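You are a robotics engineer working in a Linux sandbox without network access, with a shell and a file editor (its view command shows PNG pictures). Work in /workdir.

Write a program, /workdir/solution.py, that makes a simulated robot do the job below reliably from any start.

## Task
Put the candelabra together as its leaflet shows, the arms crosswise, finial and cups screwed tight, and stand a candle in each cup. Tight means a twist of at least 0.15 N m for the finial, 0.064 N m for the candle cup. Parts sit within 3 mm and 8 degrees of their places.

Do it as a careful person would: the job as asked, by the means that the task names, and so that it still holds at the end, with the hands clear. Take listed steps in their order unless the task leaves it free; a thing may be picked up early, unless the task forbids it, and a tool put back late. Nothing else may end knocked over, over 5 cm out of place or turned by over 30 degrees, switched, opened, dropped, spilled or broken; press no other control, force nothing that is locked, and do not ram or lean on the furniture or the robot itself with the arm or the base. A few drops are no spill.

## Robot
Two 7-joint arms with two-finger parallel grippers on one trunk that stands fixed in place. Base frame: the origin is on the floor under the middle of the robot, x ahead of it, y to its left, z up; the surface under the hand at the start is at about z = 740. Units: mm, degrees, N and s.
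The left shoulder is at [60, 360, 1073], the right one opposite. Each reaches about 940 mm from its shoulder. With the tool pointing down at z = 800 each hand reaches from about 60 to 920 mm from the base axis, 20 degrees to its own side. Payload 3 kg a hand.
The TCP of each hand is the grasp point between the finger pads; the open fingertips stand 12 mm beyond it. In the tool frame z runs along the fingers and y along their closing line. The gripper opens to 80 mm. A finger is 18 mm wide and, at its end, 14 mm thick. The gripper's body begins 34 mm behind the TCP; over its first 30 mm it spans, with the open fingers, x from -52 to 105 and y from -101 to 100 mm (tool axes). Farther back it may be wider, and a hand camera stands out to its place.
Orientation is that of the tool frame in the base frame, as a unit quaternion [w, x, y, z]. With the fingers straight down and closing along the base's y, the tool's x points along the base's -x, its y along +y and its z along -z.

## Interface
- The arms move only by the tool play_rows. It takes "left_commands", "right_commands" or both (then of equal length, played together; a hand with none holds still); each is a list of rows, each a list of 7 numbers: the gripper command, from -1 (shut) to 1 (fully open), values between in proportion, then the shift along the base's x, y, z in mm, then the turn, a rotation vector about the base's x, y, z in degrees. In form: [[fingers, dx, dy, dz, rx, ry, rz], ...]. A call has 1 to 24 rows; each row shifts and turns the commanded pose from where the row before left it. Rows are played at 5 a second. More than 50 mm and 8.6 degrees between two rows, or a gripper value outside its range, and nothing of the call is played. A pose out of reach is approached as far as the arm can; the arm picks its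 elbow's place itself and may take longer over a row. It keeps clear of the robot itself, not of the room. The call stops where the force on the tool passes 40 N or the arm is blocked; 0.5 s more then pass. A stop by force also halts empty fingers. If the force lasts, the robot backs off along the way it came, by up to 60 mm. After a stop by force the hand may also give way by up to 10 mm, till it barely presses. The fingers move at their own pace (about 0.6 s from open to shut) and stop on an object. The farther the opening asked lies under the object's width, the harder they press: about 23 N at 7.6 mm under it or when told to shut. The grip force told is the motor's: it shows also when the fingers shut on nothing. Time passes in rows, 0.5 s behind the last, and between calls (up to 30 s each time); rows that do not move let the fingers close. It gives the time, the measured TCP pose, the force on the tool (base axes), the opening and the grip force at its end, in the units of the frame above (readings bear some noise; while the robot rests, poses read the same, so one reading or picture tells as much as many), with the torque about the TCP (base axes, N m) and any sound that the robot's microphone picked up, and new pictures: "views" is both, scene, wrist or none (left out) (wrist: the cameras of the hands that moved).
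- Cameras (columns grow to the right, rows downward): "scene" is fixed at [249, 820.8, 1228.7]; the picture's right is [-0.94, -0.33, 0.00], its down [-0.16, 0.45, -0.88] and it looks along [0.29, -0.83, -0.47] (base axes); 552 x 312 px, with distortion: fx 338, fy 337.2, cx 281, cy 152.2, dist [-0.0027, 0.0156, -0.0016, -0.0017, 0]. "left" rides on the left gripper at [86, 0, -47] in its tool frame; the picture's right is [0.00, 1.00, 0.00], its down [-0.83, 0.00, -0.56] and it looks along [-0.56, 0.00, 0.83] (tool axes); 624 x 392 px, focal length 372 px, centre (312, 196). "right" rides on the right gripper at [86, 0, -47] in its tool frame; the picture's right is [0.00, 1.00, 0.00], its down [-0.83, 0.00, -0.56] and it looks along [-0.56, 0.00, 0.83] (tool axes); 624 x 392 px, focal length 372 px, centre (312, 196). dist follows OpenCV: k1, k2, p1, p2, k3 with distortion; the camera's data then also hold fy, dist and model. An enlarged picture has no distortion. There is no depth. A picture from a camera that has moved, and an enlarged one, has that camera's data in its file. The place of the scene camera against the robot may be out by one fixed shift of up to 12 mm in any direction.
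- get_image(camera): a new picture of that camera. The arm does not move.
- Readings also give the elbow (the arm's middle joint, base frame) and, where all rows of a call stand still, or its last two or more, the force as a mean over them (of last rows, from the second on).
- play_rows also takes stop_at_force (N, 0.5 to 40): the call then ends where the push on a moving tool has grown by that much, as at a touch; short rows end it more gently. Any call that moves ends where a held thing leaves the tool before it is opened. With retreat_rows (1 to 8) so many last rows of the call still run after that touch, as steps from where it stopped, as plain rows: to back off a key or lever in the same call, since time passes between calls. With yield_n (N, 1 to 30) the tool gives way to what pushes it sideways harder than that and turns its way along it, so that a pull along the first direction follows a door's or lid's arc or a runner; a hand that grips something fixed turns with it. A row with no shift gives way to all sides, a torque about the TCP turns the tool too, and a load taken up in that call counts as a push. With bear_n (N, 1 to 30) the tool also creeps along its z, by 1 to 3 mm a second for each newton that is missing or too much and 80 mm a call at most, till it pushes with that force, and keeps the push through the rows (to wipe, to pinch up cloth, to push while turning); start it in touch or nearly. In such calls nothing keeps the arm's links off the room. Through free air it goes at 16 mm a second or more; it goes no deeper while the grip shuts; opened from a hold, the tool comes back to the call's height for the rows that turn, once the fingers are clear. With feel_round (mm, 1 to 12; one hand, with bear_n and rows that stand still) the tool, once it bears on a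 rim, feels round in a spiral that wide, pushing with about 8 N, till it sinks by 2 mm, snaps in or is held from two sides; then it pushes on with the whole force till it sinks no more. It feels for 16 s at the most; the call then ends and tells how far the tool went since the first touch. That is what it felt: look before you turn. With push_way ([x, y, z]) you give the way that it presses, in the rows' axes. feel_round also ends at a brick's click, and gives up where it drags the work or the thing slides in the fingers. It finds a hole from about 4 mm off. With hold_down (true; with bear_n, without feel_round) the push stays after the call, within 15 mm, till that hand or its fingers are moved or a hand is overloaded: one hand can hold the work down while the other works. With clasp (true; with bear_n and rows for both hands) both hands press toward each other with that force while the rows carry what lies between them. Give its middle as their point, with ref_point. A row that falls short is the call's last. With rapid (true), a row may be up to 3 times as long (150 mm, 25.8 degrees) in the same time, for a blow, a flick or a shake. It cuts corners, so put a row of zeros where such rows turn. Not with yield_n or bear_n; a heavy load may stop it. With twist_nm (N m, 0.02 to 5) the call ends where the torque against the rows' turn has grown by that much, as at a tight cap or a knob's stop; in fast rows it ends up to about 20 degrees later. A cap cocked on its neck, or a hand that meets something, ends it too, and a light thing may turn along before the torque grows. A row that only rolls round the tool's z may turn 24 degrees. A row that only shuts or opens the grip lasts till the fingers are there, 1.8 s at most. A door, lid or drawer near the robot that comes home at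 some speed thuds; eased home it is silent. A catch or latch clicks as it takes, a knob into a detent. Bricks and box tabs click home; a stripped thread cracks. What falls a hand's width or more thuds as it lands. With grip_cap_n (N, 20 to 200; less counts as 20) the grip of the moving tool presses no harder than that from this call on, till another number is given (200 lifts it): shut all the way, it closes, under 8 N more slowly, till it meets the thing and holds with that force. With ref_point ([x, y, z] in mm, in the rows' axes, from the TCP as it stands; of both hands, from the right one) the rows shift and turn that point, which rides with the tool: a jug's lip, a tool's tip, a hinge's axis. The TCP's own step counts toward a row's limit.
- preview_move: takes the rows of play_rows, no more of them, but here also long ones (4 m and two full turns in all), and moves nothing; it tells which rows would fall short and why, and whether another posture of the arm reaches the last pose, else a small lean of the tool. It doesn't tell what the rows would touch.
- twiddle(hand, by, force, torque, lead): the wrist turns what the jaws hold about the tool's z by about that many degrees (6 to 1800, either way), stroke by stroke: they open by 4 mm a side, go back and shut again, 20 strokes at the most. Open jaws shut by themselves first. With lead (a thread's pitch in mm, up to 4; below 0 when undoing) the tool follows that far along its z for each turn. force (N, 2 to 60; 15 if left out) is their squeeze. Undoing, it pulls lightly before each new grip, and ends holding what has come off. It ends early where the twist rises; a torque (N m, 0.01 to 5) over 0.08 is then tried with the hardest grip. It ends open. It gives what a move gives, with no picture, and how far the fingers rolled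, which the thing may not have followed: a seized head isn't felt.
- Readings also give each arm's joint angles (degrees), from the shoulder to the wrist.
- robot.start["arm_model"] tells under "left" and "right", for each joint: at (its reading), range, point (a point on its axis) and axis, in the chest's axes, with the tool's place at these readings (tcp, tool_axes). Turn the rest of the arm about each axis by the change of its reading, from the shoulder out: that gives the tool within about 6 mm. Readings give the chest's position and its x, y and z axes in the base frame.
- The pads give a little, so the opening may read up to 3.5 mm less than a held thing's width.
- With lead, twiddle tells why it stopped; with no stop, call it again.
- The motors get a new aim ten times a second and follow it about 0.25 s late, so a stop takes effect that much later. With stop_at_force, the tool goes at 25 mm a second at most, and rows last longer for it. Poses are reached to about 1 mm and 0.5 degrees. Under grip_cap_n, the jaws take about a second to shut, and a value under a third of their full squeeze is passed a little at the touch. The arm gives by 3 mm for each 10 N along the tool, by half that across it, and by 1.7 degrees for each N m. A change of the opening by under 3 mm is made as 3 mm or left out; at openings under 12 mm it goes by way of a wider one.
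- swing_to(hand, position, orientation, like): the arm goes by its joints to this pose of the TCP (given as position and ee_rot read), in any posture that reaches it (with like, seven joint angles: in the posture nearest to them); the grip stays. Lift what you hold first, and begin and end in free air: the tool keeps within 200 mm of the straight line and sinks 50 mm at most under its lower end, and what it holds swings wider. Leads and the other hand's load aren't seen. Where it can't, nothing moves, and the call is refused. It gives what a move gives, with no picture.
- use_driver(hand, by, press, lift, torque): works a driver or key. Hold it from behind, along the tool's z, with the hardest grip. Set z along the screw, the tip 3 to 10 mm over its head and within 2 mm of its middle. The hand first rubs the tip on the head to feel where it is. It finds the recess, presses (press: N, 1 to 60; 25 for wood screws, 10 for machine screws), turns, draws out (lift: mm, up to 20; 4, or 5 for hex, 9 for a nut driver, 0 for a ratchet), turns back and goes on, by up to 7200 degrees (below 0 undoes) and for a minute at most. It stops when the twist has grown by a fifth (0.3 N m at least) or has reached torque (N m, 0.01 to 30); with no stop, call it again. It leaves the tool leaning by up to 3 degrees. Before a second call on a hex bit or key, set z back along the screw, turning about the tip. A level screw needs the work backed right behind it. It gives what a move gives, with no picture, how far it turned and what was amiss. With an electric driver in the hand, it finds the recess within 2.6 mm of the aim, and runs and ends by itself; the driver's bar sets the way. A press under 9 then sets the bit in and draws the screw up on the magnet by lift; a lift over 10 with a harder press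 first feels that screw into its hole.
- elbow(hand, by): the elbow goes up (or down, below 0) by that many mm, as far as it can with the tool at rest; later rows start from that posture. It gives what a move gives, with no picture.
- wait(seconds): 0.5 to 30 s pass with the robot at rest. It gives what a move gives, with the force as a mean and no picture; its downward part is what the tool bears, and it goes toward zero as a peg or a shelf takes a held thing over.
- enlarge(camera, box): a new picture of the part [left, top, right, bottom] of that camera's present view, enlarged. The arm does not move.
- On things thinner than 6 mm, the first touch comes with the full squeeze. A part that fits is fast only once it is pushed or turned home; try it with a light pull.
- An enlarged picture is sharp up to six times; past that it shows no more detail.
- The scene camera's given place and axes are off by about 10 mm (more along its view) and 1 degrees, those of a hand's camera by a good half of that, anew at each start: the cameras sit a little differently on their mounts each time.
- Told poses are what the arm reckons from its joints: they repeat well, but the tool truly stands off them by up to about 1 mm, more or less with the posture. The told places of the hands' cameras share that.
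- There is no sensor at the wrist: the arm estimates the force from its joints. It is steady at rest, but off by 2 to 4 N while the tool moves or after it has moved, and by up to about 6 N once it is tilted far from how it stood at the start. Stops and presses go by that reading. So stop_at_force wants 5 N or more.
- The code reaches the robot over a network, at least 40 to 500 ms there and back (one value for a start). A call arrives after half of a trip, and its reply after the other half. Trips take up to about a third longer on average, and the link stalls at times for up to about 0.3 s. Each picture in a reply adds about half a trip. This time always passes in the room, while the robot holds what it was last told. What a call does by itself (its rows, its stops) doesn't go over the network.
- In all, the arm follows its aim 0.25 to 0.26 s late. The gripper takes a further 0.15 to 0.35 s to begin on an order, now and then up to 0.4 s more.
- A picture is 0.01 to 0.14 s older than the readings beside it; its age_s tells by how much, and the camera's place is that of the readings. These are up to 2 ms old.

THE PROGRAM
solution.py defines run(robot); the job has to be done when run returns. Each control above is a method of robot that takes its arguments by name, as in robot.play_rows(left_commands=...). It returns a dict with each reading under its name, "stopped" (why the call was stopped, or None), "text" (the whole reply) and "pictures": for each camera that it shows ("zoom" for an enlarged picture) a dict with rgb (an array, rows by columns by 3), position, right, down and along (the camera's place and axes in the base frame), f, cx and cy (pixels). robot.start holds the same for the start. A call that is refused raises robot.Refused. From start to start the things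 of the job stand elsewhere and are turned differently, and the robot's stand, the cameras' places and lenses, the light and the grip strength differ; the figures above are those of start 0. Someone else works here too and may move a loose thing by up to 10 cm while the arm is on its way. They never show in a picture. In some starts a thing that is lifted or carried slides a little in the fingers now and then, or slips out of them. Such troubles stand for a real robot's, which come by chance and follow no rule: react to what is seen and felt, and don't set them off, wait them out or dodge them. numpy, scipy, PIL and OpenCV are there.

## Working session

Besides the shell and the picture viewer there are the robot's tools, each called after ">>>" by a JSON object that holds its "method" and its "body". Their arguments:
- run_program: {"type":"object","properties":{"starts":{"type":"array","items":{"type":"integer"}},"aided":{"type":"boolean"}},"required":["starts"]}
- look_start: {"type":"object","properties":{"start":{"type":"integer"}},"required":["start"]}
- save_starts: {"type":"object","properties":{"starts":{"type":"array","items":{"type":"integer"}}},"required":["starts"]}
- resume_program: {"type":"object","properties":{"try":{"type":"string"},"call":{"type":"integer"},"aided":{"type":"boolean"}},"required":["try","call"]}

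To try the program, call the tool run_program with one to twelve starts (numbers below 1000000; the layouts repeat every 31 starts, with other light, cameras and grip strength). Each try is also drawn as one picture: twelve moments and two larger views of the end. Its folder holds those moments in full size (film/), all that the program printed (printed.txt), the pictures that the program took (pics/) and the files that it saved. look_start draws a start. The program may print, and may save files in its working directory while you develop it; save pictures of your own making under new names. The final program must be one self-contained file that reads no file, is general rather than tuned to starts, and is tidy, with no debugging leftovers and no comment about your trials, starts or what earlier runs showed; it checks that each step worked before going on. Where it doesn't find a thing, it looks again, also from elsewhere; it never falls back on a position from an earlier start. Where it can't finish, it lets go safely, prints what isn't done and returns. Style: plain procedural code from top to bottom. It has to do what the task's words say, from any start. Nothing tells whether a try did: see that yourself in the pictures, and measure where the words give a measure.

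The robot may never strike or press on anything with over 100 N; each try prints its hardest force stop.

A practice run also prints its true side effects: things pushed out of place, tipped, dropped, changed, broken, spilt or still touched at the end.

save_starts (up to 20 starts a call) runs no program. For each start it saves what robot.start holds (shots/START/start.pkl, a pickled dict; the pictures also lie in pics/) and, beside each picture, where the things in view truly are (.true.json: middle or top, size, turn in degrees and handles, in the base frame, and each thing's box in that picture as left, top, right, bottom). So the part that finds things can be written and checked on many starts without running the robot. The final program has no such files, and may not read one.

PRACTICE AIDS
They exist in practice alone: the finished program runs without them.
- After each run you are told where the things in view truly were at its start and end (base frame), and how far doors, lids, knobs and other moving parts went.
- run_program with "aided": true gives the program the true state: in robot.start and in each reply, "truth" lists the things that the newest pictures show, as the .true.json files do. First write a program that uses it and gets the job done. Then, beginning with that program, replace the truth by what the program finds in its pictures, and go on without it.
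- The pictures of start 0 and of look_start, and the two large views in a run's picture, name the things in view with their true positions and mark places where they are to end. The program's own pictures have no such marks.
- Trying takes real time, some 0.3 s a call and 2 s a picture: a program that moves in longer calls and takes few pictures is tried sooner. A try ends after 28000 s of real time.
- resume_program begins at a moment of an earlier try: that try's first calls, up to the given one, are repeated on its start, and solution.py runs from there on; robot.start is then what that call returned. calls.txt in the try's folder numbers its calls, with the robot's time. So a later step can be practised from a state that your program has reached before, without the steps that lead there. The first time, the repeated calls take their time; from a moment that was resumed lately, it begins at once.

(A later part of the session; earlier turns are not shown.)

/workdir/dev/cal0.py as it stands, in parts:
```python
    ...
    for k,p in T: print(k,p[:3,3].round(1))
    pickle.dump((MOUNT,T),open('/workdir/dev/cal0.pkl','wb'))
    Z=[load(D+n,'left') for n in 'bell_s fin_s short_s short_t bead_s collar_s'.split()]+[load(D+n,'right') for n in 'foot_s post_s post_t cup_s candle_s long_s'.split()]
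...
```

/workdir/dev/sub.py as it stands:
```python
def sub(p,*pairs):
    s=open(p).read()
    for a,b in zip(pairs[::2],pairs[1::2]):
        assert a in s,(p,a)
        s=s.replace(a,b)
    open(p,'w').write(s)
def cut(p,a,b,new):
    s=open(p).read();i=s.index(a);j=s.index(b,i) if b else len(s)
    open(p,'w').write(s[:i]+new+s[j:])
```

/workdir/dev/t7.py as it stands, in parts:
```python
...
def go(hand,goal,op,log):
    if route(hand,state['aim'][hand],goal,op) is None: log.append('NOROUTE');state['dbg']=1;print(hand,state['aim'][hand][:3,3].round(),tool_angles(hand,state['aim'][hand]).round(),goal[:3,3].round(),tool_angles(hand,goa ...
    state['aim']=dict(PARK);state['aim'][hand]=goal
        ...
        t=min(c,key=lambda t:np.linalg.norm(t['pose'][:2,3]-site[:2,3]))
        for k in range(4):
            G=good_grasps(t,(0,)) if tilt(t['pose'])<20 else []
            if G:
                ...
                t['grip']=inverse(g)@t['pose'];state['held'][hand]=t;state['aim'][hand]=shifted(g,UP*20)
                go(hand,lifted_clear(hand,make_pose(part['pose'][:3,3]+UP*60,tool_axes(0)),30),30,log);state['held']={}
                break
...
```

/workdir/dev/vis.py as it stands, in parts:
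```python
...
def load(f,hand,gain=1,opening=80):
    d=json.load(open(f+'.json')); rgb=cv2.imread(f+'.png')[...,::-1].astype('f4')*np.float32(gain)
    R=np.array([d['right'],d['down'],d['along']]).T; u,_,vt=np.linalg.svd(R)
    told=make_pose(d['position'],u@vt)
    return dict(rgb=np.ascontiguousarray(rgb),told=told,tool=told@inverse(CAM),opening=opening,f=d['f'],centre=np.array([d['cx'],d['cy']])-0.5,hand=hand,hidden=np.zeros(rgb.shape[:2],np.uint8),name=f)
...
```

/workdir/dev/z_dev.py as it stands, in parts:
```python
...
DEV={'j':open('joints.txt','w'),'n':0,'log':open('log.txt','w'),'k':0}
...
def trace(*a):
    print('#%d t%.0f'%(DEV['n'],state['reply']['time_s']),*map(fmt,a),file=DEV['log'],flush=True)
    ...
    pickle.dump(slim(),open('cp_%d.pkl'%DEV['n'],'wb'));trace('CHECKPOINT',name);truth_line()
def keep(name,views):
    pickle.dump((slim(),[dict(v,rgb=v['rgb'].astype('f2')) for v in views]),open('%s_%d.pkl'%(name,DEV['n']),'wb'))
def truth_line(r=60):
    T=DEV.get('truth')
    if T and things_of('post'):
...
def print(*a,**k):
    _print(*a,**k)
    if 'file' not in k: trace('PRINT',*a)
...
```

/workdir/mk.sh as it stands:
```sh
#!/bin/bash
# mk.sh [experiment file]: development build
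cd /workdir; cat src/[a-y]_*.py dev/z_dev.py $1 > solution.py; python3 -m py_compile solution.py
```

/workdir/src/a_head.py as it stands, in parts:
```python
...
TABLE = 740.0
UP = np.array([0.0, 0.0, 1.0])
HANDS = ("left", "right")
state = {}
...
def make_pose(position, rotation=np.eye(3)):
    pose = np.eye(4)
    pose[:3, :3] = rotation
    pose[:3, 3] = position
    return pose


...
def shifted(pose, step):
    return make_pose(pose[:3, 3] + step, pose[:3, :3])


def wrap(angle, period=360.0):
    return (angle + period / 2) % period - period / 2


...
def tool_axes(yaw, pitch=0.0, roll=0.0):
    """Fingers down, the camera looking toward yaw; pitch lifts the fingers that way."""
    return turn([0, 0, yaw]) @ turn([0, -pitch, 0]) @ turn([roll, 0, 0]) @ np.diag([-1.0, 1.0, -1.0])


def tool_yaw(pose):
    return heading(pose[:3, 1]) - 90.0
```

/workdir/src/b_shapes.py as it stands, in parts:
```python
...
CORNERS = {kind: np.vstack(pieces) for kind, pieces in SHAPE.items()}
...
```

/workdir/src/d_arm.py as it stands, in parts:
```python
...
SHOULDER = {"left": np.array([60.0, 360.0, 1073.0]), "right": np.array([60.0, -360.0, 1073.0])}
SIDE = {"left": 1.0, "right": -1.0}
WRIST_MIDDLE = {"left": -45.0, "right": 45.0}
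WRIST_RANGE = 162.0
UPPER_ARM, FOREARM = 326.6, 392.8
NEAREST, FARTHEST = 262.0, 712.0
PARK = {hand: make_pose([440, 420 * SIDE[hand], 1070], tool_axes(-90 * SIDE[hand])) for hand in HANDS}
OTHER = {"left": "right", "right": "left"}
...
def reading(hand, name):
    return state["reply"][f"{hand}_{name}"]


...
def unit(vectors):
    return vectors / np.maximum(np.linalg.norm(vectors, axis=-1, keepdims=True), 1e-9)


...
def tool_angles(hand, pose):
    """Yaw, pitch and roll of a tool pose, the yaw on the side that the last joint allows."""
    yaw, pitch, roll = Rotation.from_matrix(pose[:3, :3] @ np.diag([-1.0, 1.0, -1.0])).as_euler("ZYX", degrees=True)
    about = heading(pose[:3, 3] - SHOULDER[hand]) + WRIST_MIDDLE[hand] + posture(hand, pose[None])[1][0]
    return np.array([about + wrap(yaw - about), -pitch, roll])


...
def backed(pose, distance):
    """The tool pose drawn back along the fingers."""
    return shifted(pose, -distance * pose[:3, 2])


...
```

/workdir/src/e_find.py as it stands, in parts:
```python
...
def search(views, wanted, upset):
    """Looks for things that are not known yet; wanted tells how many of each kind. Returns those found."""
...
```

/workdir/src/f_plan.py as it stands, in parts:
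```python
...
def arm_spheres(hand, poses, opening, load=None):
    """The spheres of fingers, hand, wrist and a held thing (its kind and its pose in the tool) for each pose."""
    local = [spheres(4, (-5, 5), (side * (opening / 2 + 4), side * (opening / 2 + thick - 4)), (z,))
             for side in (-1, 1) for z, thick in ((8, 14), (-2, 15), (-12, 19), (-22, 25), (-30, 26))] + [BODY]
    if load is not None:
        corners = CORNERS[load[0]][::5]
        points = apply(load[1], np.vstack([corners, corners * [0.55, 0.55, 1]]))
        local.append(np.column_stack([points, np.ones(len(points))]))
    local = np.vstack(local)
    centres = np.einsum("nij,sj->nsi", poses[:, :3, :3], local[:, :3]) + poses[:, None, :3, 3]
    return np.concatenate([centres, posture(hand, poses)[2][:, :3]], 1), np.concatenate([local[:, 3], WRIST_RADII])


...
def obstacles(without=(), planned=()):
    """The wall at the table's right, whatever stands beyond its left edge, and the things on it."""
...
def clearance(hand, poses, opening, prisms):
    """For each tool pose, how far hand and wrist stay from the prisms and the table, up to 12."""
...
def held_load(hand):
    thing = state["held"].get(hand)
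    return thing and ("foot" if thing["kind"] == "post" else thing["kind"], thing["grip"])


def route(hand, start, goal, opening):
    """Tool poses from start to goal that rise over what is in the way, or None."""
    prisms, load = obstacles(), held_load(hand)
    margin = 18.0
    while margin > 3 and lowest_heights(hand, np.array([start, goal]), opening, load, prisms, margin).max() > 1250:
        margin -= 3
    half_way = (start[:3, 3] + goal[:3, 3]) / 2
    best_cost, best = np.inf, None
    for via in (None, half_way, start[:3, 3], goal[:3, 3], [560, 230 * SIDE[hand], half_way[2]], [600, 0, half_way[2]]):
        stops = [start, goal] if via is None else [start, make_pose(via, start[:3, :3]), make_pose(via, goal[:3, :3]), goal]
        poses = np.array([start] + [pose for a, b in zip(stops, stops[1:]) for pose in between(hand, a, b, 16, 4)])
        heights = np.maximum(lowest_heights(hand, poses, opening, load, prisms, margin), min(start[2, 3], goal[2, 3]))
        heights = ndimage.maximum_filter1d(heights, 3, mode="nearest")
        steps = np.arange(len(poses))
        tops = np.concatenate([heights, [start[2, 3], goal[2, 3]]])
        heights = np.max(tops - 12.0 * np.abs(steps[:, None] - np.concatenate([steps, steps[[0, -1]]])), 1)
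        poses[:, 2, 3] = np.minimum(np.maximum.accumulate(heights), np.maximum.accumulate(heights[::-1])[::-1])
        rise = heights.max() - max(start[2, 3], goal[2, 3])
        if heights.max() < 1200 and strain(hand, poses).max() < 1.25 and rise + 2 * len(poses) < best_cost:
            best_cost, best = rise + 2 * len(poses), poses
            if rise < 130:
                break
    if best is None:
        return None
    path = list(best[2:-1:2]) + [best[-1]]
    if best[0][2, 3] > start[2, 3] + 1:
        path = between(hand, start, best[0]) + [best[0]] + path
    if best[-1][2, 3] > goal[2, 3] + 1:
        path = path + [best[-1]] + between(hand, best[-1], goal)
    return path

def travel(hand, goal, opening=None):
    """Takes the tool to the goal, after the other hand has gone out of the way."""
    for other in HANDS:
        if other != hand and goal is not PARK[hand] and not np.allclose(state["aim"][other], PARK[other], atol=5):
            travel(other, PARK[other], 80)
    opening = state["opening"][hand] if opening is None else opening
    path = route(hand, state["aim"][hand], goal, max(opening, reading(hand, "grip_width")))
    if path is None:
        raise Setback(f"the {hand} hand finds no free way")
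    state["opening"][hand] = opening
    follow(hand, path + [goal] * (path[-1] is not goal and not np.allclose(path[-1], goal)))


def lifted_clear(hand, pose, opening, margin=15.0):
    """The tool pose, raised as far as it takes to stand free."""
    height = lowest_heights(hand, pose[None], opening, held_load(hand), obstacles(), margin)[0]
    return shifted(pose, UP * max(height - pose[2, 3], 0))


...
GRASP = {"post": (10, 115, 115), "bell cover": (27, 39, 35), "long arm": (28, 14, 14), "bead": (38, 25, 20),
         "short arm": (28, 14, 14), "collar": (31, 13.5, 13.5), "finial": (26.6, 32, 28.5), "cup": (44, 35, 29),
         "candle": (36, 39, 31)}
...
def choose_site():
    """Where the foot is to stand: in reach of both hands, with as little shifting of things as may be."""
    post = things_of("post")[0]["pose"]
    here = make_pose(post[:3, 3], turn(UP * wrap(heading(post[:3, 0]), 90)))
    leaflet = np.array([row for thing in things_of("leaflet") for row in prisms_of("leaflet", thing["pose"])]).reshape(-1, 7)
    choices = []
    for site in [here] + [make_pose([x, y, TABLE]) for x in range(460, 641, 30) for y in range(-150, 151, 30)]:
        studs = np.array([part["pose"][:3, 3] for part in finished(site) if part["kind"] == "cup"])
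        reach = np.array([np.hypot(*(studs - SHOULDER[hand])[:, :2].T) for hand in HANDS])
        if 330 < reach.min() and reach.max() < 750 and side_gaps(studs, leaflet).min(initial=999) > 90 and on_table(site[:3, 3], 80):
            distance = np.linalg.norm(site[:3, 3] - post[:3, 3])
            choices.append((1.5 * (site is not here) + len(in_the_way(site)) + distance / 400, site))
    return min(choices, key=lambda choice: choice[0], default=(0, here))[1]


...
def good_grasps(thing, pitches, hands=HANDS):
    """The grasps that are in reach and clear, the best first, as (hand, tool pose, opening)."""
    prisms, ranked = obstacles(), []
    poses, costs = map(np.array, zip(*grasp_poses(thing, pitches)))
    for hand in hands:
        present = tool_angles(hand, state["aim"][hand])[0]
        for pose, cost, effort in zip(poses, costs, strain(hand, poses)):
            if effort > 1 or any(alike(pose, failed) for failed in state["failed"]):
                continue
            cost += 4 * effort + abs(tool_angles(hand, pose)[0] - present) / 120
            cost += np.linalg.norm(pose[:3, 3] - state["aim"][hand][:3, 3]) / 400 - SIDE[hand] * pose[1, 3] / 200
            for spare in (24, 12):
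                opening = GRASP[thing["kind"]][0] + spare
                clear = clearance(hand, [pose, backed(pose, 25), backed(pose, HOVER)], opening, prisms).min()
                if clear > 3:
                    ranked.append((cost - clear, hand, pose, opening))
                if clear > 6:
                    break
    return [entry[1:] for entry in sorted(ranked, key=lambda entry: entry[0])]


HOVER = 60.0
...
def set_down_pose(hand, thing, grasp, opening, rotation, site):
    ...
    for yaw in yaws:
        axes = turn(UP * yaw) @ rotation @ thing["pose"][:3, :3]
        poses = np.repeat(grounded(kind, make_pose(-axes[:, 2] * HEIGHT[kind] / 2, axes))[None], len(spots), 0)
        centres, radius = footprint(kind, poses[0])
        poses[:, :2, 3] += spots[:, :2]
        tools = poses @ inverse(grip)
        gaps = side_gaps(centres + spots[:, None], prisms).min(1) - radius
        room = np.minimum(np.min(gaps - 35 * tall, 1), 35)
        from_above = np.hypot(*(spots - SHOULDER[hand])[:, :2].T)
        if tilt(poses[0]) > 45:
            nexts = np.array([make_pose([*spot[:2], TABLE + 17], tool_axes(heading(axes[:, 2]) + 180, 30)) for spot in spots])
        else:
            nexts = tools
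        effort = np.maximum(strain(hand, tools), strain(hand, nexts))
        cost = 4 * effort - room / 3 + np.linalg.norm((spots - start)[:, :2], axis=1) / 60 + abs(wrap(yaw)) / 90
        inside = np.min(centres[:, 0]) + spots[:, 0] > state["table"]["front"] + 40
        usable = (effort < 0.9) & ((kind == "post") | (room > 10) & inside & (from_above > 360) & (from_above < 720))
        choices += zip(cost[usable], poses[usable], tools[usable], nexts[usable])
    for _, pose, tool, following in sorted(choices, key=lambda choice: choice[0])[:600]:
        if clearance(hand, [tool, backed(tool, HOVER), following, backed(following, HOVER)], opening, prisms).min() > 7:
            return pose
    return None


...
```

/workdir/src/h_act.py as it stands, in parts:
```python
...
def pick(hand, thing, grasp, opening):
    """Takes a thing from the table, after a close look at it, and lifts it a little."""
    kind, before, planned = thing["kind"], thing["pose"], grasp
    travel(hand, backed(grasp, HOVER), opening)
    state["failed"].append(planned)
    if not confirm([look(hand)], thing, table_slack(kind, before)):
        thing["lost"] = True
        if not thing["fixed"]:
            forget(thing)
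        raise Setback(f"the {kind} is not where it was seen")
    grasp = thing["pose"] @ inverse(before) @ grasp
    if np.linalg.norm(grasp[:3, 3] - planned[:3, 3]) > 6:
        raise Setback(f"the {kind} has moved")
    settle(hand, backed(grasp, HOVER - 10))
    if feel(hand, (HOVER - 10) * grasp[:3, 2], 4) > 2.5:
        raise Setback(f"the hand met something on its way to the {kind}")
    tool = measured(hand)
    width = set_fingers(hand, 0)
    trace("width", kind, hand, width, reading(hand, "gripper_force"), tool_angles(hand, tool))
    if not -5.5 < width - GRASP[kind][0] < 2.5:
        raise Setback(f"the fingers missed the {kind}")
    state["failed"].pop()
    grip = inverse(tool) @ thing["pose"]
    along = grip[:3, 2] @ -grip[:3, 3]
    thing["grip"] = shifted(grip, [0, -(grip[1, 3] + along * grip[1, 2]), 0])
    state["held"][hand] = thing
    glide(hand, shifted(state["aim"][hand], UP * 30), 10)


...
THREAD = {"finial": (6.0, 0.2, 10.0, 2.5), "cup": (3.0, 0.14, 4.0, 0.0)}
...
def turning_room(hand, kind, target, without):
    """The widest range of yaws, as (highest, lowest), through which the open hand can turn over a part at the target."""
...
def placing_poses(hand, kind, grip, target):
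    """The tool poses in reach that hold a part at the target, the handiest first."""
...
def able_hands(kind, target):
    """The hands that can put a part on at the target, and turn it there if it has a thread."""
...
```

```bash
cd /workdir; python3 -c "
import pickle;s=pickle.load(open('shots/0/start.pkl','rb'));print(s['arm_model']['left']['range'])"; cat runs/022_start*/joints.txt | python3 -c "
import sys,re,ast
L=[(ast.literal_eval(re.search(r' j (\[.*?\])',l).group(1)),l) for l in sys.stdin]
L.sort(key=lambda x:x[0][5])
seen=set()
for j,l in L:
    k=tuple(v//6 for v in j)
    if k not in seen and len(seen)<9: seen.add(k);print(l[:130])
"; sed -n '/^def posture/,/^def tool_angles/p' src/d_arm.py | tail -16
```

```text
[[-164.0, 164.0], [-99.0, 99.0], [-164.0, 164.0], [6.0, 174.0], [-164.0, 164.0], [-33.0, 179.0], [-209.0, 119.0]]
80 play_ r 132 [750.3, -96.5, 897.2] [200.7, -45.0, 0.2] e [319, -274, 1252] j [22, 42, -12, 90, -103, -11, -76] F [1.0, -0.2, 0.5
81 swing r 133 [751.2, -95.9, 898.0] [200.7, -45.0, 0.4] e [323, -300, 1257] j [13, 41, 0, 94, -97, -6, -88] F [0.2, -1.6, 0.5] -0
77 play_ r 123 [381.4, -162.1, 753.4] [105.9, 2.0, -0.4] e [233, -282, 1339] j [22, 21, 6, 157, -11, 2, -68] F [-0.9, 1.5, 1.8] 0.
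183 play_ r 286 [381.7, -162.4, 754.4] [106.0, 0.0, 0.3] e [221, -264, 1341] j [30, 20, 0, 156, -2, 3, -73] F [-1.5, -0.2, -0.4] 0
195 play_ r 303 [381.5, -162.3, 754.3] [106.0, 0.0, 0.2] e [219, -260, 1341] j [32, 20, 0, 156, 2, 3, -76] F [-0.7, 0.5, 3.2] -0.0
84 play_ r 136 [771.5, -85.3, 874.5] [190.1, -44.7, 0.0] e [330, -285, 1240] j [15, 45, 0, 91, -90, 4, -87] F [0.9, -0.5, 0.0] -0.
88 play_ r 142 [790.7, -81.3, 855.7] [189.7, -45.2, -0.2] e [344, -283, 1214] j [15, 50, 1, 85, -88, 4, -89] F [-0.9, -0.8, 3.0] 0
87 play_ r 141 [790.9, -80.9, 856.1] [190.1, -44.7, 0.0] e [345, -285, 1215] j [14, 50, 2, 85, -86, 5, -92] F [0.1, -2.6, 1.3] 0.1
91 play_ r 145 [791.2, -81.4, 875.3] [189.9, -45.0, -0.1] e [339, -289, 1227] j [14, 47, 3, 87, -83, 5, -94] F [0.1, -1.7, -6.8] -
    elbow = wrist - FOREARM * (line * np.cos(bend)[:, None] - above * np.sin(bend)[:, None])
    points = np.stack([wrist, wrist + 55 * np.cross(offset, along), wrist - 130 * lead - 30 * UP, elbow], 1)
    droop = -np.sum(along * (line * np.sin(dip) + above * np.cos(dip)), 1)
    return reach, wrap(last - WRIST_MIDDLE[hand]), points, droop


def strain(hand, poses):
    """For each tool pose: 0 if it is easy for the arm, rising to 1 where it is out of reach."""
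    reach, last, points, droop = posture(hand, poses)
    apart = np.linalg.norm(poses[:, :2, 3] - PARK[OTHER[hand]][:2, 3], axis=1)
    limits = [(reach - FARTHEST) / 50, (NEAREST - reach) / 40, (np.abs(last) - WRIST_RANGE) / 20, (0.1 - droop) / 0.1,
              (-250 - SIDE[hand] * poses[:, 1, 3]) / 40, (220 - apart) / 30, (SIDE[hand] * points[:, 3, 1] - 425) / 25]
    return np.maximum(np.max(limits, 0) + 1, 0)


def tool_angles(hand, pose):
```

```bash
cd /workdir; cat > /tmp/ed.py <<'EOF'
import sys;sys.path.insert(0,'/workdir/dev')
from sub import *
cut('src/d_arm.py','def posture','def tool_angles','''def dot(a, b):
    return np.sum(a * b, -1, keepdims=True)


def posture(hand, poses):
    """The elbow-up posture for each tool pose.

    Returns the reach used, the last joint's angle, points of wrist and elbow, and how far the
    wrist is bent down and sideways.
    """
    along = poses[:, :3, 2]
    flange = poses[:, :3, 3] - 207 * along
    radial = unit((flange - SHOULDER[hand]) * [1, 1, 0])
    outward = radial + UP * dot(along, radial)
    for _ in range(6):
        offset = unit(outward - along * dot(outward, along))
        wrist = flange - 88 * offset
        reach = np.linalg.norm(wrist - SHOULDER[hand], axis=1)
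        line = (wrist - SHOULDER[hand]) / reach[:, None]
        above = unit(UP - line * line[:, 2:])
        bend = np.arccos(np.clip((reach ** 2 + FOREARM ** 2 - UPPER_ARM ** 2) / (2 * reach * FOREARM), -1, 1))[:, None]
        dip = bend + np.radians(12.1)
        lead, over = line * np.cos(dip) - above * np.sin(dip), line * np.sin(dip) + above * np.cos(dip)
        down = -dot(along, over)
        outward = lead * np.where(down < 0, -1, 1) + 0.1 * over * dot(lead, along)
    last = np.degrees(np.arctan2(-dot(offset, poses[:, :3, 1]), -dot(offset, poses[:, :3, 0])))[:, 0]
    elbow = wrist - FOREARM * (line * np.cos(bend) - above * np.sin(bend))
    points = np.stack([wrist, wrist + 55 * np.cross(offset, along), wrist - 130 * lead - 30 * UP, elbow], 1)
    return reach, wrap(last - WRIST_MIDDLE[hand]), points, down[:, 0], np.abs(dot(along, np.cross(line, above)))[:, 0]


def strain(hand, poses):
    """For each tool pose: 0 if it is easy for the arm, rising to 1 where it is out of reach."""
    reach, last, points, down, sideways = posture(hand, poses)
    apart = np.linalg.norm(poses[:, :2, 3] - PARK[OTHER[hand]][:2, 3], axis=1)
    limits = [(reach - FARTHEST) / 50, (NEAREST - reach) / 40, (np.abs(last) - WRIST_RANGE) / 20,
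              (-0.35 - down) / 0.4, np.minimum(0.1 - down, sideways - 0.2) / 0.1,
              (-250 - SIDE[hand] * poses[:, 1, 3]) / 40, (220 - apart) / 30,
              (state["table"]["right"] + 165 - points[:, 3, 1]) / 25, (points[:, 3, 1] - 520) / 25]
    return np.maximum(np.max(limits, 0) + 1, 0)


''')
sub('src/f_plan.py','''        reach = np.array([np.hypot(*(studs - SHOULDER[hand])[:, :2].T) for hand in HANDS])
        if 330 < reach.min() and reach.max() < 750 and side_gaps''','''        tools = np.array([make_pose(stud + UP * rise, tool_axes(0)) for stud in studs for rise in (35, 130)])
        handy = max(strain(hand, tools).max() for hand in HANDS) < 0.4 and abs(site[1, 3]) < 130
        if handy and side_gaps''','for x in range(460, 641, 30) for y in range(-150, 151, 30)','for x in range(490, 641, 30) for y in range(-120, 121, 30)',
'''        from_above = np.hypot(*(spots - SHOULDER[hand])[:, :2].T)
''','','''        else:
            nexts = tools
        effort = np.maximum(strain(hand, tools), strain(hand, nexts))
''','''        else:
            upright = tool_axes(tool_yaw(tools[0]))
            nexts = np.array([make_pose([*spot[:2], TABLE + GRASP[kind][1]], upright) for spot in spots])
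        raised = tools + make_pose(UP * 70) - np.eye(4)
        effort = np.max([strain(hand, group) for group in (tools, raised, nexts)], 0)
''','(room > 10) & inside & (from_above > 360) & (from_above < 720))','(room > 10) & inside)',
'''        if clearance(hand, [tool, backed(tool, HOVER), following, backed(following, HOVER)], opening, prisms).min() > 7:
            return pose
''','''        checked = np.array([tool, backed(tool, HOVER), following, backed(following, HOVER)])
        if strain(hand, checked).max() < 1 and clearance(hand, checked, opening, prisms).min() > 7:
            if route(hand, shifted(grasp, UP * 30), shifted(tool, UP * 62), opening, (kind, grip)) is not None:
                return pose
''','''        for pose, cost, effort in zip(poses, costs, strain(hand, poses)):
''','''        efforts = np.maximum(strain(hand, poses), strain(hand, np.array([backed(pose, HOVER) for pose in poses])))
        for pose, cost, effort in zip(poses, costs, efforts):
''','def route(hand, start, goal, opening):','def route(hand, start, goal, opening, load):','    prisms, load = obstacles(), held_load(hand)\n','    prisms = obstacles()\n',
'max(opening, reading(hand, "grip_width")))','max(opening, reading(hand, "grip_width")), held_load(hand))',
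'''    return thing and ("foot" if thing["kind"] == "post" else thing["kind"], thing["grip"])''','''    return thing and (thing["kind"], thing["grip"])''',
'corners = CORNERS[load[0]][::5]','corners = CORNERS["foot" if load[0] == "post" else load[0]][::5]')
sub('src/h_act.py','''    travel(hand, backed(grasp, HOVER), opening)
    state["failed"].append(planned)
''','''    state["failed"].append(planned)
    travel(hand, backed(grasp, HOVER), opening)
''')
sub('dev/t7.py',"route(hand,state['aim'][hand],goal,op) is None: log.append('NOROUTE');state['dbg']=1;print(hand,state['aim'][hand][:3,3].round(),tool_angles(hand,state['aim'][hand]).round(),goal[:3,3].round(),tool_angles(hand,goal).round());route(hand,state['aim'][hand],goal,op);state['dbg']=0",
"route(hand,state['aim'][hand],goal,op,held_load(hand)) is None: log.append('NOROUTE');print(hand,state['aim'][hand][:3,3].round(),tool_angles(hand,state['aim'][hand]).round(),goal[:3,3].round(),tool_angles(hand,goal).round())",
"G=good_grasps(t,(0,)) if","G=good_grasps(t,(0,),H) if",
"        for k in range(4):\n","        H=able_hands(part['kind'],part['pose'])\n        if len(H)<2: log.append('only'+H[0]+part['kind'])\n        for k in range(4):\n",
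"go(hand,lifted_clear(hand,make_pose(part['pose'][:3,3]+UP*60,tool_axes(0)),30),30,log);state['held']={}","go(hand,lifted_clear(hand,shifted(placing_poses(hand,t['kind'],t['grip'],part['pose'])[0],UP*40),30),30,log);state['held']={}\n                if t['kind'] in THREAD: log.append('w%d'%np.subtract(*turning_room(hand,t['kind'],part['pose'],())))")
EOF
python3 /tmp/ed.py; cd dev;  (python3 t7.py $(seq 0 15) > /tmp/a.txt 2>&1 &  python3 t7.py $(seq 16 30) > /tmp/b.txt 2>&1; wait); cat /tmp/a.txt /tmp/b.txt
```

```text
0 [ 490. -120.] 0 post(-0>-0) | long(30>30) coll(-45>-45) fini(-0>-0)l[647. 276.]106 fini(30>-60) w310 w105 w125 w125 w125 6
1 [520. -60.] 0 post(-0>-0) | long(-38>-38) fini(-0>-0)l[622. 235.]94 fini(30>-60) w310 w110 w125 w125 w125 5
left [645. 309. 799.] [ 63. -60.  -0.] [620. 260. 832.] [60. -0.  0.]
2 [490. 120.] 0 shor(-0>-0) post(-0>-0) | fini(-0>-0)l[595. 279.]3 fini(30>-60) NOROUTE w310 w105 w115 w125 w124 15
3 [580. -60.] 0 post(-0>-0) | fini(30>-60) w310 w109 w125 w125 w125 6
4 [520.  30.] 0 long(-0>-0) post(-15>-15) | fini(-0>-0)l[475. 196.]78 fini(30>-60) w310 w115 w125 w125 w125 8
5 [550.  60.] 0 post(-0>-0) | fini(30>-60) w310 w120 w125 w125 w125 5
6 [490. 120.] 0 coll(-0>-0) post(-45>-45) | fini(-0>-0)r[703. -10.]157 fini(30>-60) w310 w125 w115 w125 w124 7
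7 [550.   0.] 0 cup(-0>-0) cup(-0>-0) post(-0>-0) | long(-30>-30) fini(-52>38) w310 w114 w125 w124 w125 13
8 [520. -60.] 0 coll(-0>-0) cup(-0>-0) post(-0>-0) | bead(15>15) fini(-0>-0)l[743.  48.]-160 fini(30>-60) w310 w120 w125 w125 w125 11
9 [ 550. -120.] 0 cup(-0>-0) post(-0>-0) | fini(30>-60) w310 w120 cup(-15>-15) w125 w124 tight cup 4 w125 7
left [718. 423. 814.] [-56.  -0.   0.] [701. 448. 808.] [-56.  30.  -0.]
10 [610.   0.] 0 post(-0>-0) | fini(-0>-0)l[734. 400.]124 NOROUTE fini(30>-60) w310 w110 w125 w125 cup(15>15) w125 5
11 [610.  30.] 0 bead(-0>-0) post(-0>-0) | fini(-52>38) w310 w115 w125 w125 w125 cand(30>30) cand(-15>-15) 13
12 [550. -60.] 0 cup(-0>-0) post(-0>-0) | CANNOT short arm [758. -49.] fini(30>-60) w310 w110 w125 w125 w125 6
13 [610.  30.] 0 post(-0>-0) | bead(15>15) shor(15>15) fini(30>-60) w310 w115 w125 w125 cup(30>30) w125 6
14 [486. -19.] -15 cup(-0>-0) | fini(30>-60) w310 w125 w110 w125 w125 10
15 [610. -30.] 0 coll(-0>-0) post(-0>-0) | fini(30>-60) w310 w110 w125 w125 w125 6
16 [610. -30.] 0 post(-0>-0) | fini(-0>-0)l[562. 395.]95 fini(-52>38) w310 w110 w125 w125 w125 cand(15>15) 11
17 [610. -30.] 0 coll(-0>-0) post(-0>-0) | fini(-0>-0)l[596. 286.]-13 fini(30>-60) w310 w110 w125 w125 cup(-15>-15) w125 9
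18 [490.  30.] 0 post(15>15) | fini(-0>-0)l[583. 235.]96 fini(30>-60) w310 w120 w125 w125 w125 cand(30>30) 5
19 [490. -60.] 0 cup(-0>-0) post(-0>-0) | bead(15>15) fini(30>-60) w310 w109 w120 w125 cup(15>15) w125 7
20 [610. -30.] 0 cup(-0>-0) post(-0>-0) | bell(30>30) bead(-15>-15) fini(-0>-0)l[443. 138.]-47 fini(30>-60) w310 w110 w125 w125 w125 10
21 [550. -90.] 0 coll(-0>-0) post(-0>-0) | bead(15>15) fini(30>-60) w310 w105 w125 w125 cup(15>15) w125 cand(30>30) cand(15>15) 9
22 [490. -30.] 0 cup(-0>-0) post(-0>-0) | bead(30>30) fini(-0>-0)l[635. 203.]-6 fini(30>-60) w310 w115 w120 w125 w125 14
23 [580. -60.] 0 post(-0>-0) | fini(-0>-0)l[723. 356.]98 fini(30>-60) w310 w109 cup(15>15) w125 w125 cup(30>30) w125 6
24 [ 490. -120.] 0 cup(-0>-0) post(-0>-0) | bead(15>15) fini(30>-60) w310 w105 w115 w124 w125 7
25 [580. -60.] 0 cup(-0>-0) post(-0>-0) | long(-15>-15) fini(30>-60) w310 w109 w125 w125 w125 cand(15>15) 7
26 [610.  30.] 0 cand(-0>-0) post(-0>-0) | fini(-0>-0)l[705. 340.]53 fini(30>-60) w310 w115 cup(30>30) w125 w125 w125 CANNOT candle [ 956. -322.] 7
27 [610. -30.] 0 shor(-0>-0) cup(-0>-0) post(-15>-15) | fini(-0>-0)l[745. 180.]180 fini(30>-60) w310 w110 w125 w125 cup(15>15) w125 7
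28 [580. -60.] 0 post(-0>-0) | fini(-52>38) w310 w109 w125 w125 cup(30>30) w125 11
29 [490. -60.] 0 cup(-0>-0) post(-0>-0) | fini(-0>-0)l[711.  57.]68 fini(30>-60) w310 w120 w120 w125 w125 7
30 [ 490. -120.] 0 cup(-0>-0) post(-0>-0) | coll(-45>-45) fini(30>-60) w310 w125 w115 w125 w125 9
```

```bash
cd /workdir; cat > /tmp/ed.py <<'EOF'
import sys;sys.path.insert(0,'/workdir/dev')
from sub import *
sub('src/f_plan.py','def route(hand, start, goal, opening, load):','def route(hand, start, goal, opening, load, limit=1.25):',
'''        rise = heights.max() - max(start[2, 3], goal[2, 3])
        if heights.max() < 1200 and strain(hand, poses).max() < 1.25 and rise + 2 * len(poses) < best_cost:
            best_cost, best = rise + 2 * len(poses), poses
            if rise < 130:
                break
''','''        rise, effort = heights.max() - max(start[2, 3], goal[2, 3]), strain(hand, poses).max()
        cost = rise + 2 * len(poses) + 1000 * max(effort - 1.1, 0)
        if heights.max() < 1200 and effort < limit and cost < best_cost:
            best_cost, best = cost, poses
            if rise < 130 and effort < 1.1:
                break
''','held_load(hand))\n    if path is None','held_load(hand), 2.5)\n    if path is None')
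sub('dev/t7.py','held_load(hand)) is None','held_load(hand),2.5) is None')
sub('dev/z_dev.py',"def keep(name,views):\n","def keep(name,views):\n    if name=='aim':\n        T=DEV.get('truth') or [];trace('   truth',*['%s%s y%d'%(t['name'][-6:],[int(v) for v in t['centre']],t['yaw']) for t in T if 'foot' in t['name'] or ('arm' in t['name'] and t['centre'][2]>790)])\n")
EOF
python3 /tmp/ed.py; ./mk.sh
```

```text
(no output)
```

>>> {"method": "run_program", "body": {"starts": [3,5], "aided": true}}

```text
start 3: the program ran to its end; ended at 2648 s after 1423 calls; force stops 0; side effects: none; picture: runs/025_start3/film.png
truly, at the start (base frame, mm): candelabra foot middle [615.0, -89.0, 813.0], turned -78.0 degrees; bell cover middle [769.0, -47.0, 758.0], turned 105.0 degrees; long arm middle [463.0, 307.0, 752.0], turned -8.0 degrees; black bead middle [801.0, 225.0, 758.0], turned 67.0 degrees; short arm middle [640.0, 120.0, 751.0], turned 79.0 degrees; collar middle [432.0, 156.0, 746.0], turned -35.0 degrees; votive candle middle [410.0, -337.0, 763.0], turned -47.0 degrees; votive candle middle [558.0, -450.0, 763.0], turned 24.0 degrees; votive candle middle [463.0, -273.0, 763.0], turned 173.0 degrees; votive candle middle [606.0, -320.0, 763.0], turned -13.0 degrees; finial middle [817.0, 368.0, 753.0], turned 51.0 degrees; candle cup middle [460.0, -200.0, 759.0], turned 13.0 degrees; candle cup middle [759.0, -278.0, 759.0], turned -90.0 degrees; candle cup middle [791.0, -472.0, 759.0], turned 13.0 degrees; candle cup middle [743.0, -198.0, 759.0], turned 77.0 degrees
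truly, at the end (base frame, mm): candelabra foot middle [584.0, -65.0, 812.0], turned -99.0 degrees; bell cover middle [584.0, -65.0, 778.0], turned 100.0 degrees; long arm middle [585.0, -65.0, 808.0], turned -8.0 degrees; black bead middle [584.0, -65.0, 828.0], turned 58.0 degrees; short arm middle [585.0, -65.0, 857.0], turned 82.0 degrees; collar middle [585.0, -65.0, 866.0], turned -41.0 degrees; votive candle middle [652.0, 0.0, 758.0], turned -148.0 degrees; votive candle middle [746.0, -26.0, 758.0], turned 82.0 degrees; votive candle middle [685.0, -80.0, 850.0], turned -95.0 degrees; votive candle middle [486.0, -50.0, 850.0], turned 161.0 degrees; finial middle [584.0, -65.0, 896.0], turned 29.0 degrees; candle cup middle [684.0, -80.0, 830.0], turned 94.0 degrees; candle cup middle [594.0, -2.0, 879.0], turned -144.0 degrees; candle cup middle [575.0, -128.0, 880.0], turned 11.0 degrees; candle cup middle [486.0, -51.0, 830.0], turned -97.0 degrees
setback: the candle does not go on
setback: the candle does not go on
setback: the candle does not go on
setback: the foot is not where it was
setback: the candle is not where it was seen
setback: the foot is not where it was
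setback: the candle is not where it was seen
setback: there is no way to take the candle
setback: there is no way to take the candle
setback: there is no way to take the candle
not finished: there is no way to take the candle

start 5: the program ran to its end; ended at 3260 s after 1781 calls; force stops 0; side effects: none; picture: runs/025_start5/film.png
truly, at the start (base frame, mm): candelabra foot middle [719.0, -6.0, 813.0], turned -36.0 degrees; bell cover middle [490.0, 229.0, 758.0], turned 161.0 degrees; long arm middle [818.0, 299.0, 752.0], turned -122.0 degrees; black bead middle [548.0, -60.0, 758.0], turned -18.0 degrees; short arm middle [565.0, 366.0, 751.0], turned 36.0 degrees; collar middle [717.0, 143.0, 746.0], turned 140.0 degrees; votive candle middle [845.0, -371.0, 763.0], turned -62.0 degrees; votive candle middle [526.0, -209.0, 763.0], turned -57.0 degrees; votive candle middle [778.0, -389.0, 763.0], turned 178.0 degrees; votive candle middle [597.0, -184.0, 763.0], turned -91.0 degrees; finial middle [642.0, 161.0, 753.0], turned -106.0 degrees; candle cup middle [780.0, -297.0, 759.0], turned 57.0 degrees; candle cup middle [362.0, -117.0, 759.0], turned 137.0 degrees; candle cup middle [713.0, -461.0, 759.0], turned -102.0 degrees; candle cup middle [414.0, -419.0, 759.0], turned 118.0 degrees
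truly, at the end (base frame, mm): candelabra foot middle [547.0, 60.0, 812.0], turned -13.0 degrees; bell cover middle [547.0, 60.0, 778.0], turned 145.0 degrees; long arm middle [547.0, 60.0, 808.0], turned 168.0 degrees; black bead middle [547.0, 60.0, 828.0], turned -35.0 degrees; short arm middle [547.0, 60.0, 857.0], turned 78.0 degrees; collar middle [547.0, 60.0, 866.0], turned 127.0 degrees; votive candle middle [845.0, -371.0, 763.0], turned -62.0 degrees; votive candle middle [450.0, 80.0, 850.0], turned 122.0 degrees; votive candle middle [589.0, 167.0, 763.0], turned -164.0 degrees; votive candle middle [644.0, 41.0, 850.0], turned -6.0 degrees; finial middle [547.0, 60.0, 896.0], turned -106.0 degrees; candle cup middle [449.0, 80.0, 830.0], turned -116.0 degrees; candle cup middle [645.0, 40.0, 830.0], turned -143.0 degrees; candle cup middle [534.0, -3.0, 879.0], turned -108.0 degrees; candle cup middle [560.0, 123.0, 879.0], turned 63.0 degrees
setback: the finial does not go on
setback: the candle does not go on
setback: the candle does not go on
setback: the candle does not go on
setback: the foot is not where it was
setback: the candle is not where it was seen
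setback: the foot is not where it was
setback: the foot is not where it was
setback: the foot is not where it was
setback: the foot is not where it was
setback: the foot is not where it was
not finished: the foot is not where it was
```

```bash
cd /workdir; grep -v "elbow" runs/025_start3/log.txt | cut -c1-190 | head -120
```

```text
#56 t70    fit post 0.92 [-0.2, 0.4, 0.0] <615.3,-89.4,740.0 y11.2 t0.0>
#56 t70 surveyed {}
#56 t70 site <580.0,-60.0,740.0 y0.0 t0.0>
#56 t70 shift post right <615.3,-89.4,740.0 y11.2 t0.0> <580.0,-60.0,740.0 y-0.0 t0.0>
#61 t89    fit post 0.95 [0.1, 0.0, 0.0] <615.4,-89.4,740.0 y11.8 t0.0>
#66 t97 width post right 9.90 30.10 [101.4, 0.1, -0.1]
#70 t101    grip post [0.65, 0.65, 0.65, 0.19] [0.2, 0.4, -1.5] free 0.75 [0.1, 1.7, -1.9] 1.23
#73 t108 set down post -2.00
#94 t137    fit post 0.85 [0.1, -0.0, 0.0] <580.9,-60.4,740.0 y-1.2 t0.0>
#113 t164    fit post 0.85 [-0.0, -0.2, 0.0] <580.9,-60.4,740.0 y-0.8 t0.0>
#113 t164 CHECKPOINT site
#113 t164   truth a foot[581, -60] y-90 t0 z740.0
#116 t168    fit bell cover 0.88 [0.9, -0.2, 0.0] <769.6,-47.5,740.0 y147.7 t0.0>
#121 t177 width bell cover right 24.60 29.80 [130.1, -0.2, 0.2]
#128 t185    grip bell cover [0.98, 0.98, 0.21, 0.06] [0.1, -0.1, -0.5] free 0.98 [0.2, -0.2, -0.3] 0.26
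#128 t185    truth a foot[581, -60, 813] y-90
#128 t185    fit post 0.73 [0.3, 0.2, 0.0] <581.1,-60.1,740.0 y0.1 t0.0>
#135 t201 put on bell cover (0, 0) left -0.90 above seat 53.10 [1.6, 0.8, -0.7]
#140 t206    fit post 0.86 [-0.6, 0.5, 0.0] <580.6,-59.6,740.0 y0.1 t0.0>
#140 t206    fit bell cover 0.93 [0.1, -0.1, -1.9] <580.7,-59.7,758.1 y0.1 t0.0>
#140 t206 seated bell cover -1.92
#140 t206 CHECKPOINT bell cover
#140 t206   truth a foot[581, -60] y-90 t0 z740.0  cover[580, -60] y109 t0 z760.0
#147 t217    fit long arm 0.98 [-0.3, 0.1, 0.0] <462.4,306.6,740.0 y171.8 t0.0>
#150 t224 width long arm left 24.90 30.20 [-8.3, -0.2, -0.1]
#158 t234    grip long arm [0.98, 1.0, 1.0, 1.0] [0.1, 0.0, 1.0] free 1.00 [0.0, 0.1, 0.8] 0.38
#158 t234    truth a foot[581, -60, 813] y-90 ng arm[581, -124, 933] y0
#158 t234    fit post 0.84 [0.3, -1.0, 0.0] <580.9,-60.5,740.0 y0.1 t0.0>
#165 t247 put on long arm (0, 0) left -0.88 above seat 43.50 [0.5, -0.5, -1.3]
#170 t252    fit post 0.96 [-0.7, 0.0, 0.0] <580.3,-60.5,740.0 y0.1 t0.0>
#170 t252    fit long arm 0.93 [0.1, -0.3, 1.3] <580.3,-60.8,797.3 y0.1 t0.0>
#170 t252 seated long arm 1.32
#170 t252 CHECKPOINT long arm
#170 t252   truth a foot[581, -60] y-90 t0 z740.0  cover[580, -60] y109 t0 z760.0 ng arm[581, -60] y0 t0 z796.0
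#174 t258    fit bead 0.59 [0.3, 0.3, 0.0] <801.4,224.9,740.0 y0.0 t0.0>
#179 t266 width bead left 34.90 29.60 [-0.0, -0.2, 0.0]
#187 t276    grip bead [1.0, 1.0, 0.0, 0.0] [-0.0, 0.1, -0.9] free 1.00 [-2.0, 0.3, 1.1] 0.38
#187 t276    truth a foot[581, -60, 813] y-90 ng arm[581, -60, 808] y0
#187 t276    fit post 0.86 [0.3, -0.1, 0.0] <580.6,-60.6,740.0 y0.1 t0.0>
#187 t276    fit long arm 0.90 [0.0, 0.0, 0.0] <580.6,-60.6,796.0 y0.1 t0.0>
#187 t276    fit post 0.85 [-0.0, 0.0, 0.0] <580.6,-60.5,740.0 y0.1 t0.0>
#194 t291 put on bead (0, 0) left -0.43 above seat 16.90 [-0.6, -0.2, -1.5]
#199 t295    fit post 0.90 [-0.2, 0.1, 0.0] <580.4,-60.4,740.0 y0.1 t0.0>
#199 t295    fit long arm 0.87 [0.0, 0.0, 0.0] <580.4,-60.4,796.0 y0.1 t0.0>
#199 t295    fit post 0.89 [-0.0, 0.0, 0.0] <580.3,-60.4,740.0 y0.1 t0.0>
#199 t295 seated bead 0.00
#199 t295 CHECKPOINT bead
#199 t295   truth a foot[581, -60] y-90 t0 z740.0  cover[580, -60] y109 t0 z760.0 ng arm[581, -60] y0 t0 z796.0 k bead[581, -60] y67 t0 z810.0
#204 t302    fit short arm 0.97 [-0.1, 0.2, 0.0] <639.9,119.3,740.0 y79.2 t0.0>
#207 t309 width short arm left 24.80 30.30 [-100.7, 0.1, -0.2]
#214 t317    grip short arm [1.0, 1.0, 0.17, 0.0] [0.1, 0.2, -0.2] free 1.00 [0.2, 0.3, 0.4] 0.40
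#214 t317    truth a foot[581, -60, 813] y-90 ng arm[581, -60, 808] y0 rt arm[515, -60, 932] y90
#214 t317    fit post 0.90 [0.7, -0.2, 0.0] <581.1,-60.6,740.0 y0.1 t0.0>
#214 t317    fit long arm 0.99 [0.0, 0.0, 0.0] <581.1,-60.6,796.0 y0.1 t0.0>
#214 t317    fit post 0.90 [0.0, -0.0, 0.0] <581.1,-60.6,740.0 y0.1 t0.0>
#220 t329 put on short arm (0, 0) left 0.90 above seat -0.10 [-2.6, -0.2, -0.4]
#225 t334    fit post 0.95 [0.1, -0.2, 0.0] <581.1,-60.8,740.0 y0.1 t0.0>
#225 t334    fit long arm 0.99 [0.0, 0.0, 0.0] <581.1,-60.8,796.0 y0.2 t0.0>
#225 t334    fit post 0.94 [-0.0, 0.0, 0.0] <581.1,-60.8,740.0 y0.1 t0.0>
#225 t334    fit short arm 0.99 [0.2, 0.2, 0.2] <581.3,-60.6,846.2 y90.3 t0.0>
#225 t334 seated short arm 0.20
#225 t334 CHECKPOINT short arm
#225 t334   truth a foot[581, -60] y-90 t0 z740.0  cover[580, -60] y109 t0 z760.0 ng arm[581, -60] y0 t0 z796.0 k bead[581, -60] y67 t0 z810.0 rt arm[581, -60] y90 t0 z846.0
#228 t339    fit collar 0.95 [0.1, 0.2, 0.0] <432.2,155.5,740.0 y-142.6 t0.0>
#233 t347 width collar left 29.80 29.80 [-90.0, -0.0, 0.0]
#240 t355    grip collar [1.0, 0.13, 0.0, 0.0] [0.0, 0.0, -0.1] free 1.00 [0.1, 0.4, 0.9] 2.98
#240 t355    truth a foot[581, -60, 813] y-90 ng arm[581, -60, 808] y0 rt arm[581, -60, 857] y90
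#240 t355    fit post 0.92 [-0.1, 0.1, 0.0] <581.0,-60.8,740.0 y0.1 t0.0>
#240 t355    fit short arm 0.94 [0.0, 0.0, 0.0] <581.0,-60.8,846.0 y90.3 t0.0>
#240 t355    fit long arm 0.98 [0.0, 0.0, 0.0] <581.0,-60.8,796.0 y0.2 t0.0>
#240 t355    fit post 0.92 [0.0, -0.0, 0.0] <581.1,-60.8,740.0 y0.1 t0.0>
#246 t366 put on collar (0, 0) left 1.10 above seat 0.10 [0.2, 1.4, 3.2]
#251 t371    fit post 0.94 [0.0, 0.1, 0.0] <581.1,-60.7,740.0 y0.1 t0.0>
#251 t371    fit short arm 1.00 [0.0, 0.0, 0.0] <581.1,-60.7,846.0 y90.1 t0.0>
#251 t371    fit long arm 0.98 [0.0, 0.0, 0.0] <581.1,-60.7,796.0 y0.0 t0.0>
#251 t371    fit post 0.94 [-0.0, -0.0, 0.0] <581.1,-60.7,740.0 y0.1 t0.0>
#251 t371    fit collar 0.96 [0.6, 0.0, -0.2] <581.7,-60.7,859.8 y0.1 t0.0>
#251 t371 seated collar -0.22
#251 t371 CHECKPOINT collar
#251 t371   truth a foot[581, -60] y-90 t0 z740.0  cover[580, -60] y109 t0 z760.0 ng arm[581, -60] y0 t0 z796.0 k bead[581, -60] y67 t0 z810.0 rt arm[581, -60] y90 t0 z846.0 collar[582, -60]
#251 t371 shift finial left <832.3,385.9,754.3 y-128.5 t91.4> <720.0,220.0,740.0 y-99.4 t0.0>
#259 t386    fit finial 0.89 [-0.1, 0.1, -0.7] <832.2,386.0,753.7 y-128.8 t90.3>
#262 t392 width finial left 26.20 30.00 [51.7, 29.1, -0.8]
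#269 t403    grip finial [0.93, 0.93, 0.8, 0.53] [-0.0, -0.0, 1.5] free 0.79 [0.0, 0.0, 2.2] 0.22
#272 t407    reply ["stopped in row 9 (left hand): the force on the tool changed by as much as was asked; the commanded pose now lies on the row's line, as far along as the tool got"]
#272 t410 set down finial 2.30
#277 t416    fit finial 0.84 [-0.3, -0.7, 0.0] <719.9,218.8,740.0 y-99.4 t0.0>
#282 t425 width finial left 26.30 29.80 [80.0, -0.1, -0.1]
#292 t437    grip finial [0.93, 0.9, 0.0, 0.1] [-0.1, 0.1, 0.1] free 0.98 [-0.3, 0.0, -0.3] 3.14
#292 t437    truth a foot[581, -60, 812] y-90 ng arm[581, -60, 808] y0 rt arm[581, -60, 857] y90
#292 t437    fit post 0.89 [0.3, 0.4, 0.0] <581.4,-60.3,740.0 y0.1 t0.0>
#292 t437    fit short arm 0.98 [0.0, 0.0, 0.0] <581.4,-60.3,846.0 y90.2 t0.0>
#292 t437    fit long arm 0.97 [0.0, 0.0, 0.0] <581.4,-60.3,796.0 y0.2 t0.0>
#292 t437    fit post 0.90 [-0.0, 0.0, 0.0] <581.4,-60.3,740.0 y0.1 t0.0>
#298 t443    reply ["stopped in row 10 (left hand): the force on the tool changed by as much as was asked; the commanded pose now lies on the row's line, as far along as the tool got"]
#300 t447    grip finial [0.91, 0.91, 0.48, 0.11] [-0.0, 0.0, -0.8] free 0.91 [-0.7, -0.6, -0.2] 0.64
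#300 t447 put on finial (0, 0) left 6.90 above seat 12.70 [-1.6, -1.7, 0.3]
#305 t453 put on finial (1.6, 0) left 1.08 above seat 6.88 [1.3, 1.5, -0.5]
#306 t454 CHECKPOINT screw
#306 t454   truth a foot[581, -60] y-90 t0 z740.0  cover[580, -60] y109 t0 z760.0 ng arm[581, -61] y0 t0 z796.0 k bead[581, -60] y67 t0 z810.0 rt arm[581, -60] y90 t0 z846.0 collar[582, -60]
#306 t454 screw finial left 71.13 -238.87
#329 t610    twiddle 2171.00 the twist at the wrist rose to the torque asked for [56.5, 0.3, -0.0]
#332 t619    snug [0.08, 0.18, 0.04] [-0.3, -2.7, 2.3]
#336 t623    fit post 0.93 [-0.2, -0.3, 0.0] <581.2,-60.6,740.0 y0.1 t0.0>
#336 t623    fit short arm 1.00 [0.0, 0.0, 0.0] <581.2,-60.6,846.0 y90.0 t0.0>
#336 t623    fit long arm 0.98 [0.0, 0.0, 0.0] <581.2,-60.6,796.0 y-0.0 t0.0>
#336 t623    fit post 0.92 [-0.1, 0.0, 0.0] <581.1,-60.6,740.0 y0.1 t0.0>
#336 t623    fit finial 0.89 [-0.1, 0.1, 0.1] <581.0,-60.5,872.1 y0.1 t0.0>
#336 t623 seated finial 0.07
#336 t623 CHECKPOINT finial
#336 t623   truth a foot[581, -60] y-90 t0 z740.0  cover[580, -60] y109 t0 z760.0 ng arm[581, -61] y0 t0 z796.0 k bead[581, -61] y67 t0 z810.0 rt arm[581, -60] y90 t0 z846.0 collar[582, -60]
#345 t637    fit cup 0.91 [-0.1, -0.6, 0.0] <459.8,-201.1,740.0 y90.7 t0.0>
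#350 t645 width cup right 41.90 29.50 [89.8, -0.2, -0.0]
#359 t657    grip cup [1.0, 1.0, 0.0, 0.06] [-0.0, 0.1, -0.6] free 1.00 [0.0, 0.3, -0.7] 0.78
#359 t657    truth a foot[581, -60, 812] y-90 ng arm[581, -61, 808] y0 rt arm[581, -60, 857] y90
#359 t657    fit post 0.77 [0.7, 0.8, 0.0] <581.8,-59.8,740.0 y-0.1 t0.0>
#359 t657    fit short arm 0.56 [0.0, 0.0, 0.0] <581.8,-59.8,846.0 y89.6 t0.0>
#359 t657    fit long arm 0.82 [0.0, 0.0, 0.0] <581.8,-59.8,796.0 y-0.2 t0.0>
#359 t657    fit post 0.77 [-0.0, -0.0, 0.0] <581.7,-59.8,740.0 y-0.1 t0.0>
#359 t657    fit long arm 0.98 [-0.3, -0.5, -0.7] <581.5,-60.4,795.3 y0.1 t0.0>
```

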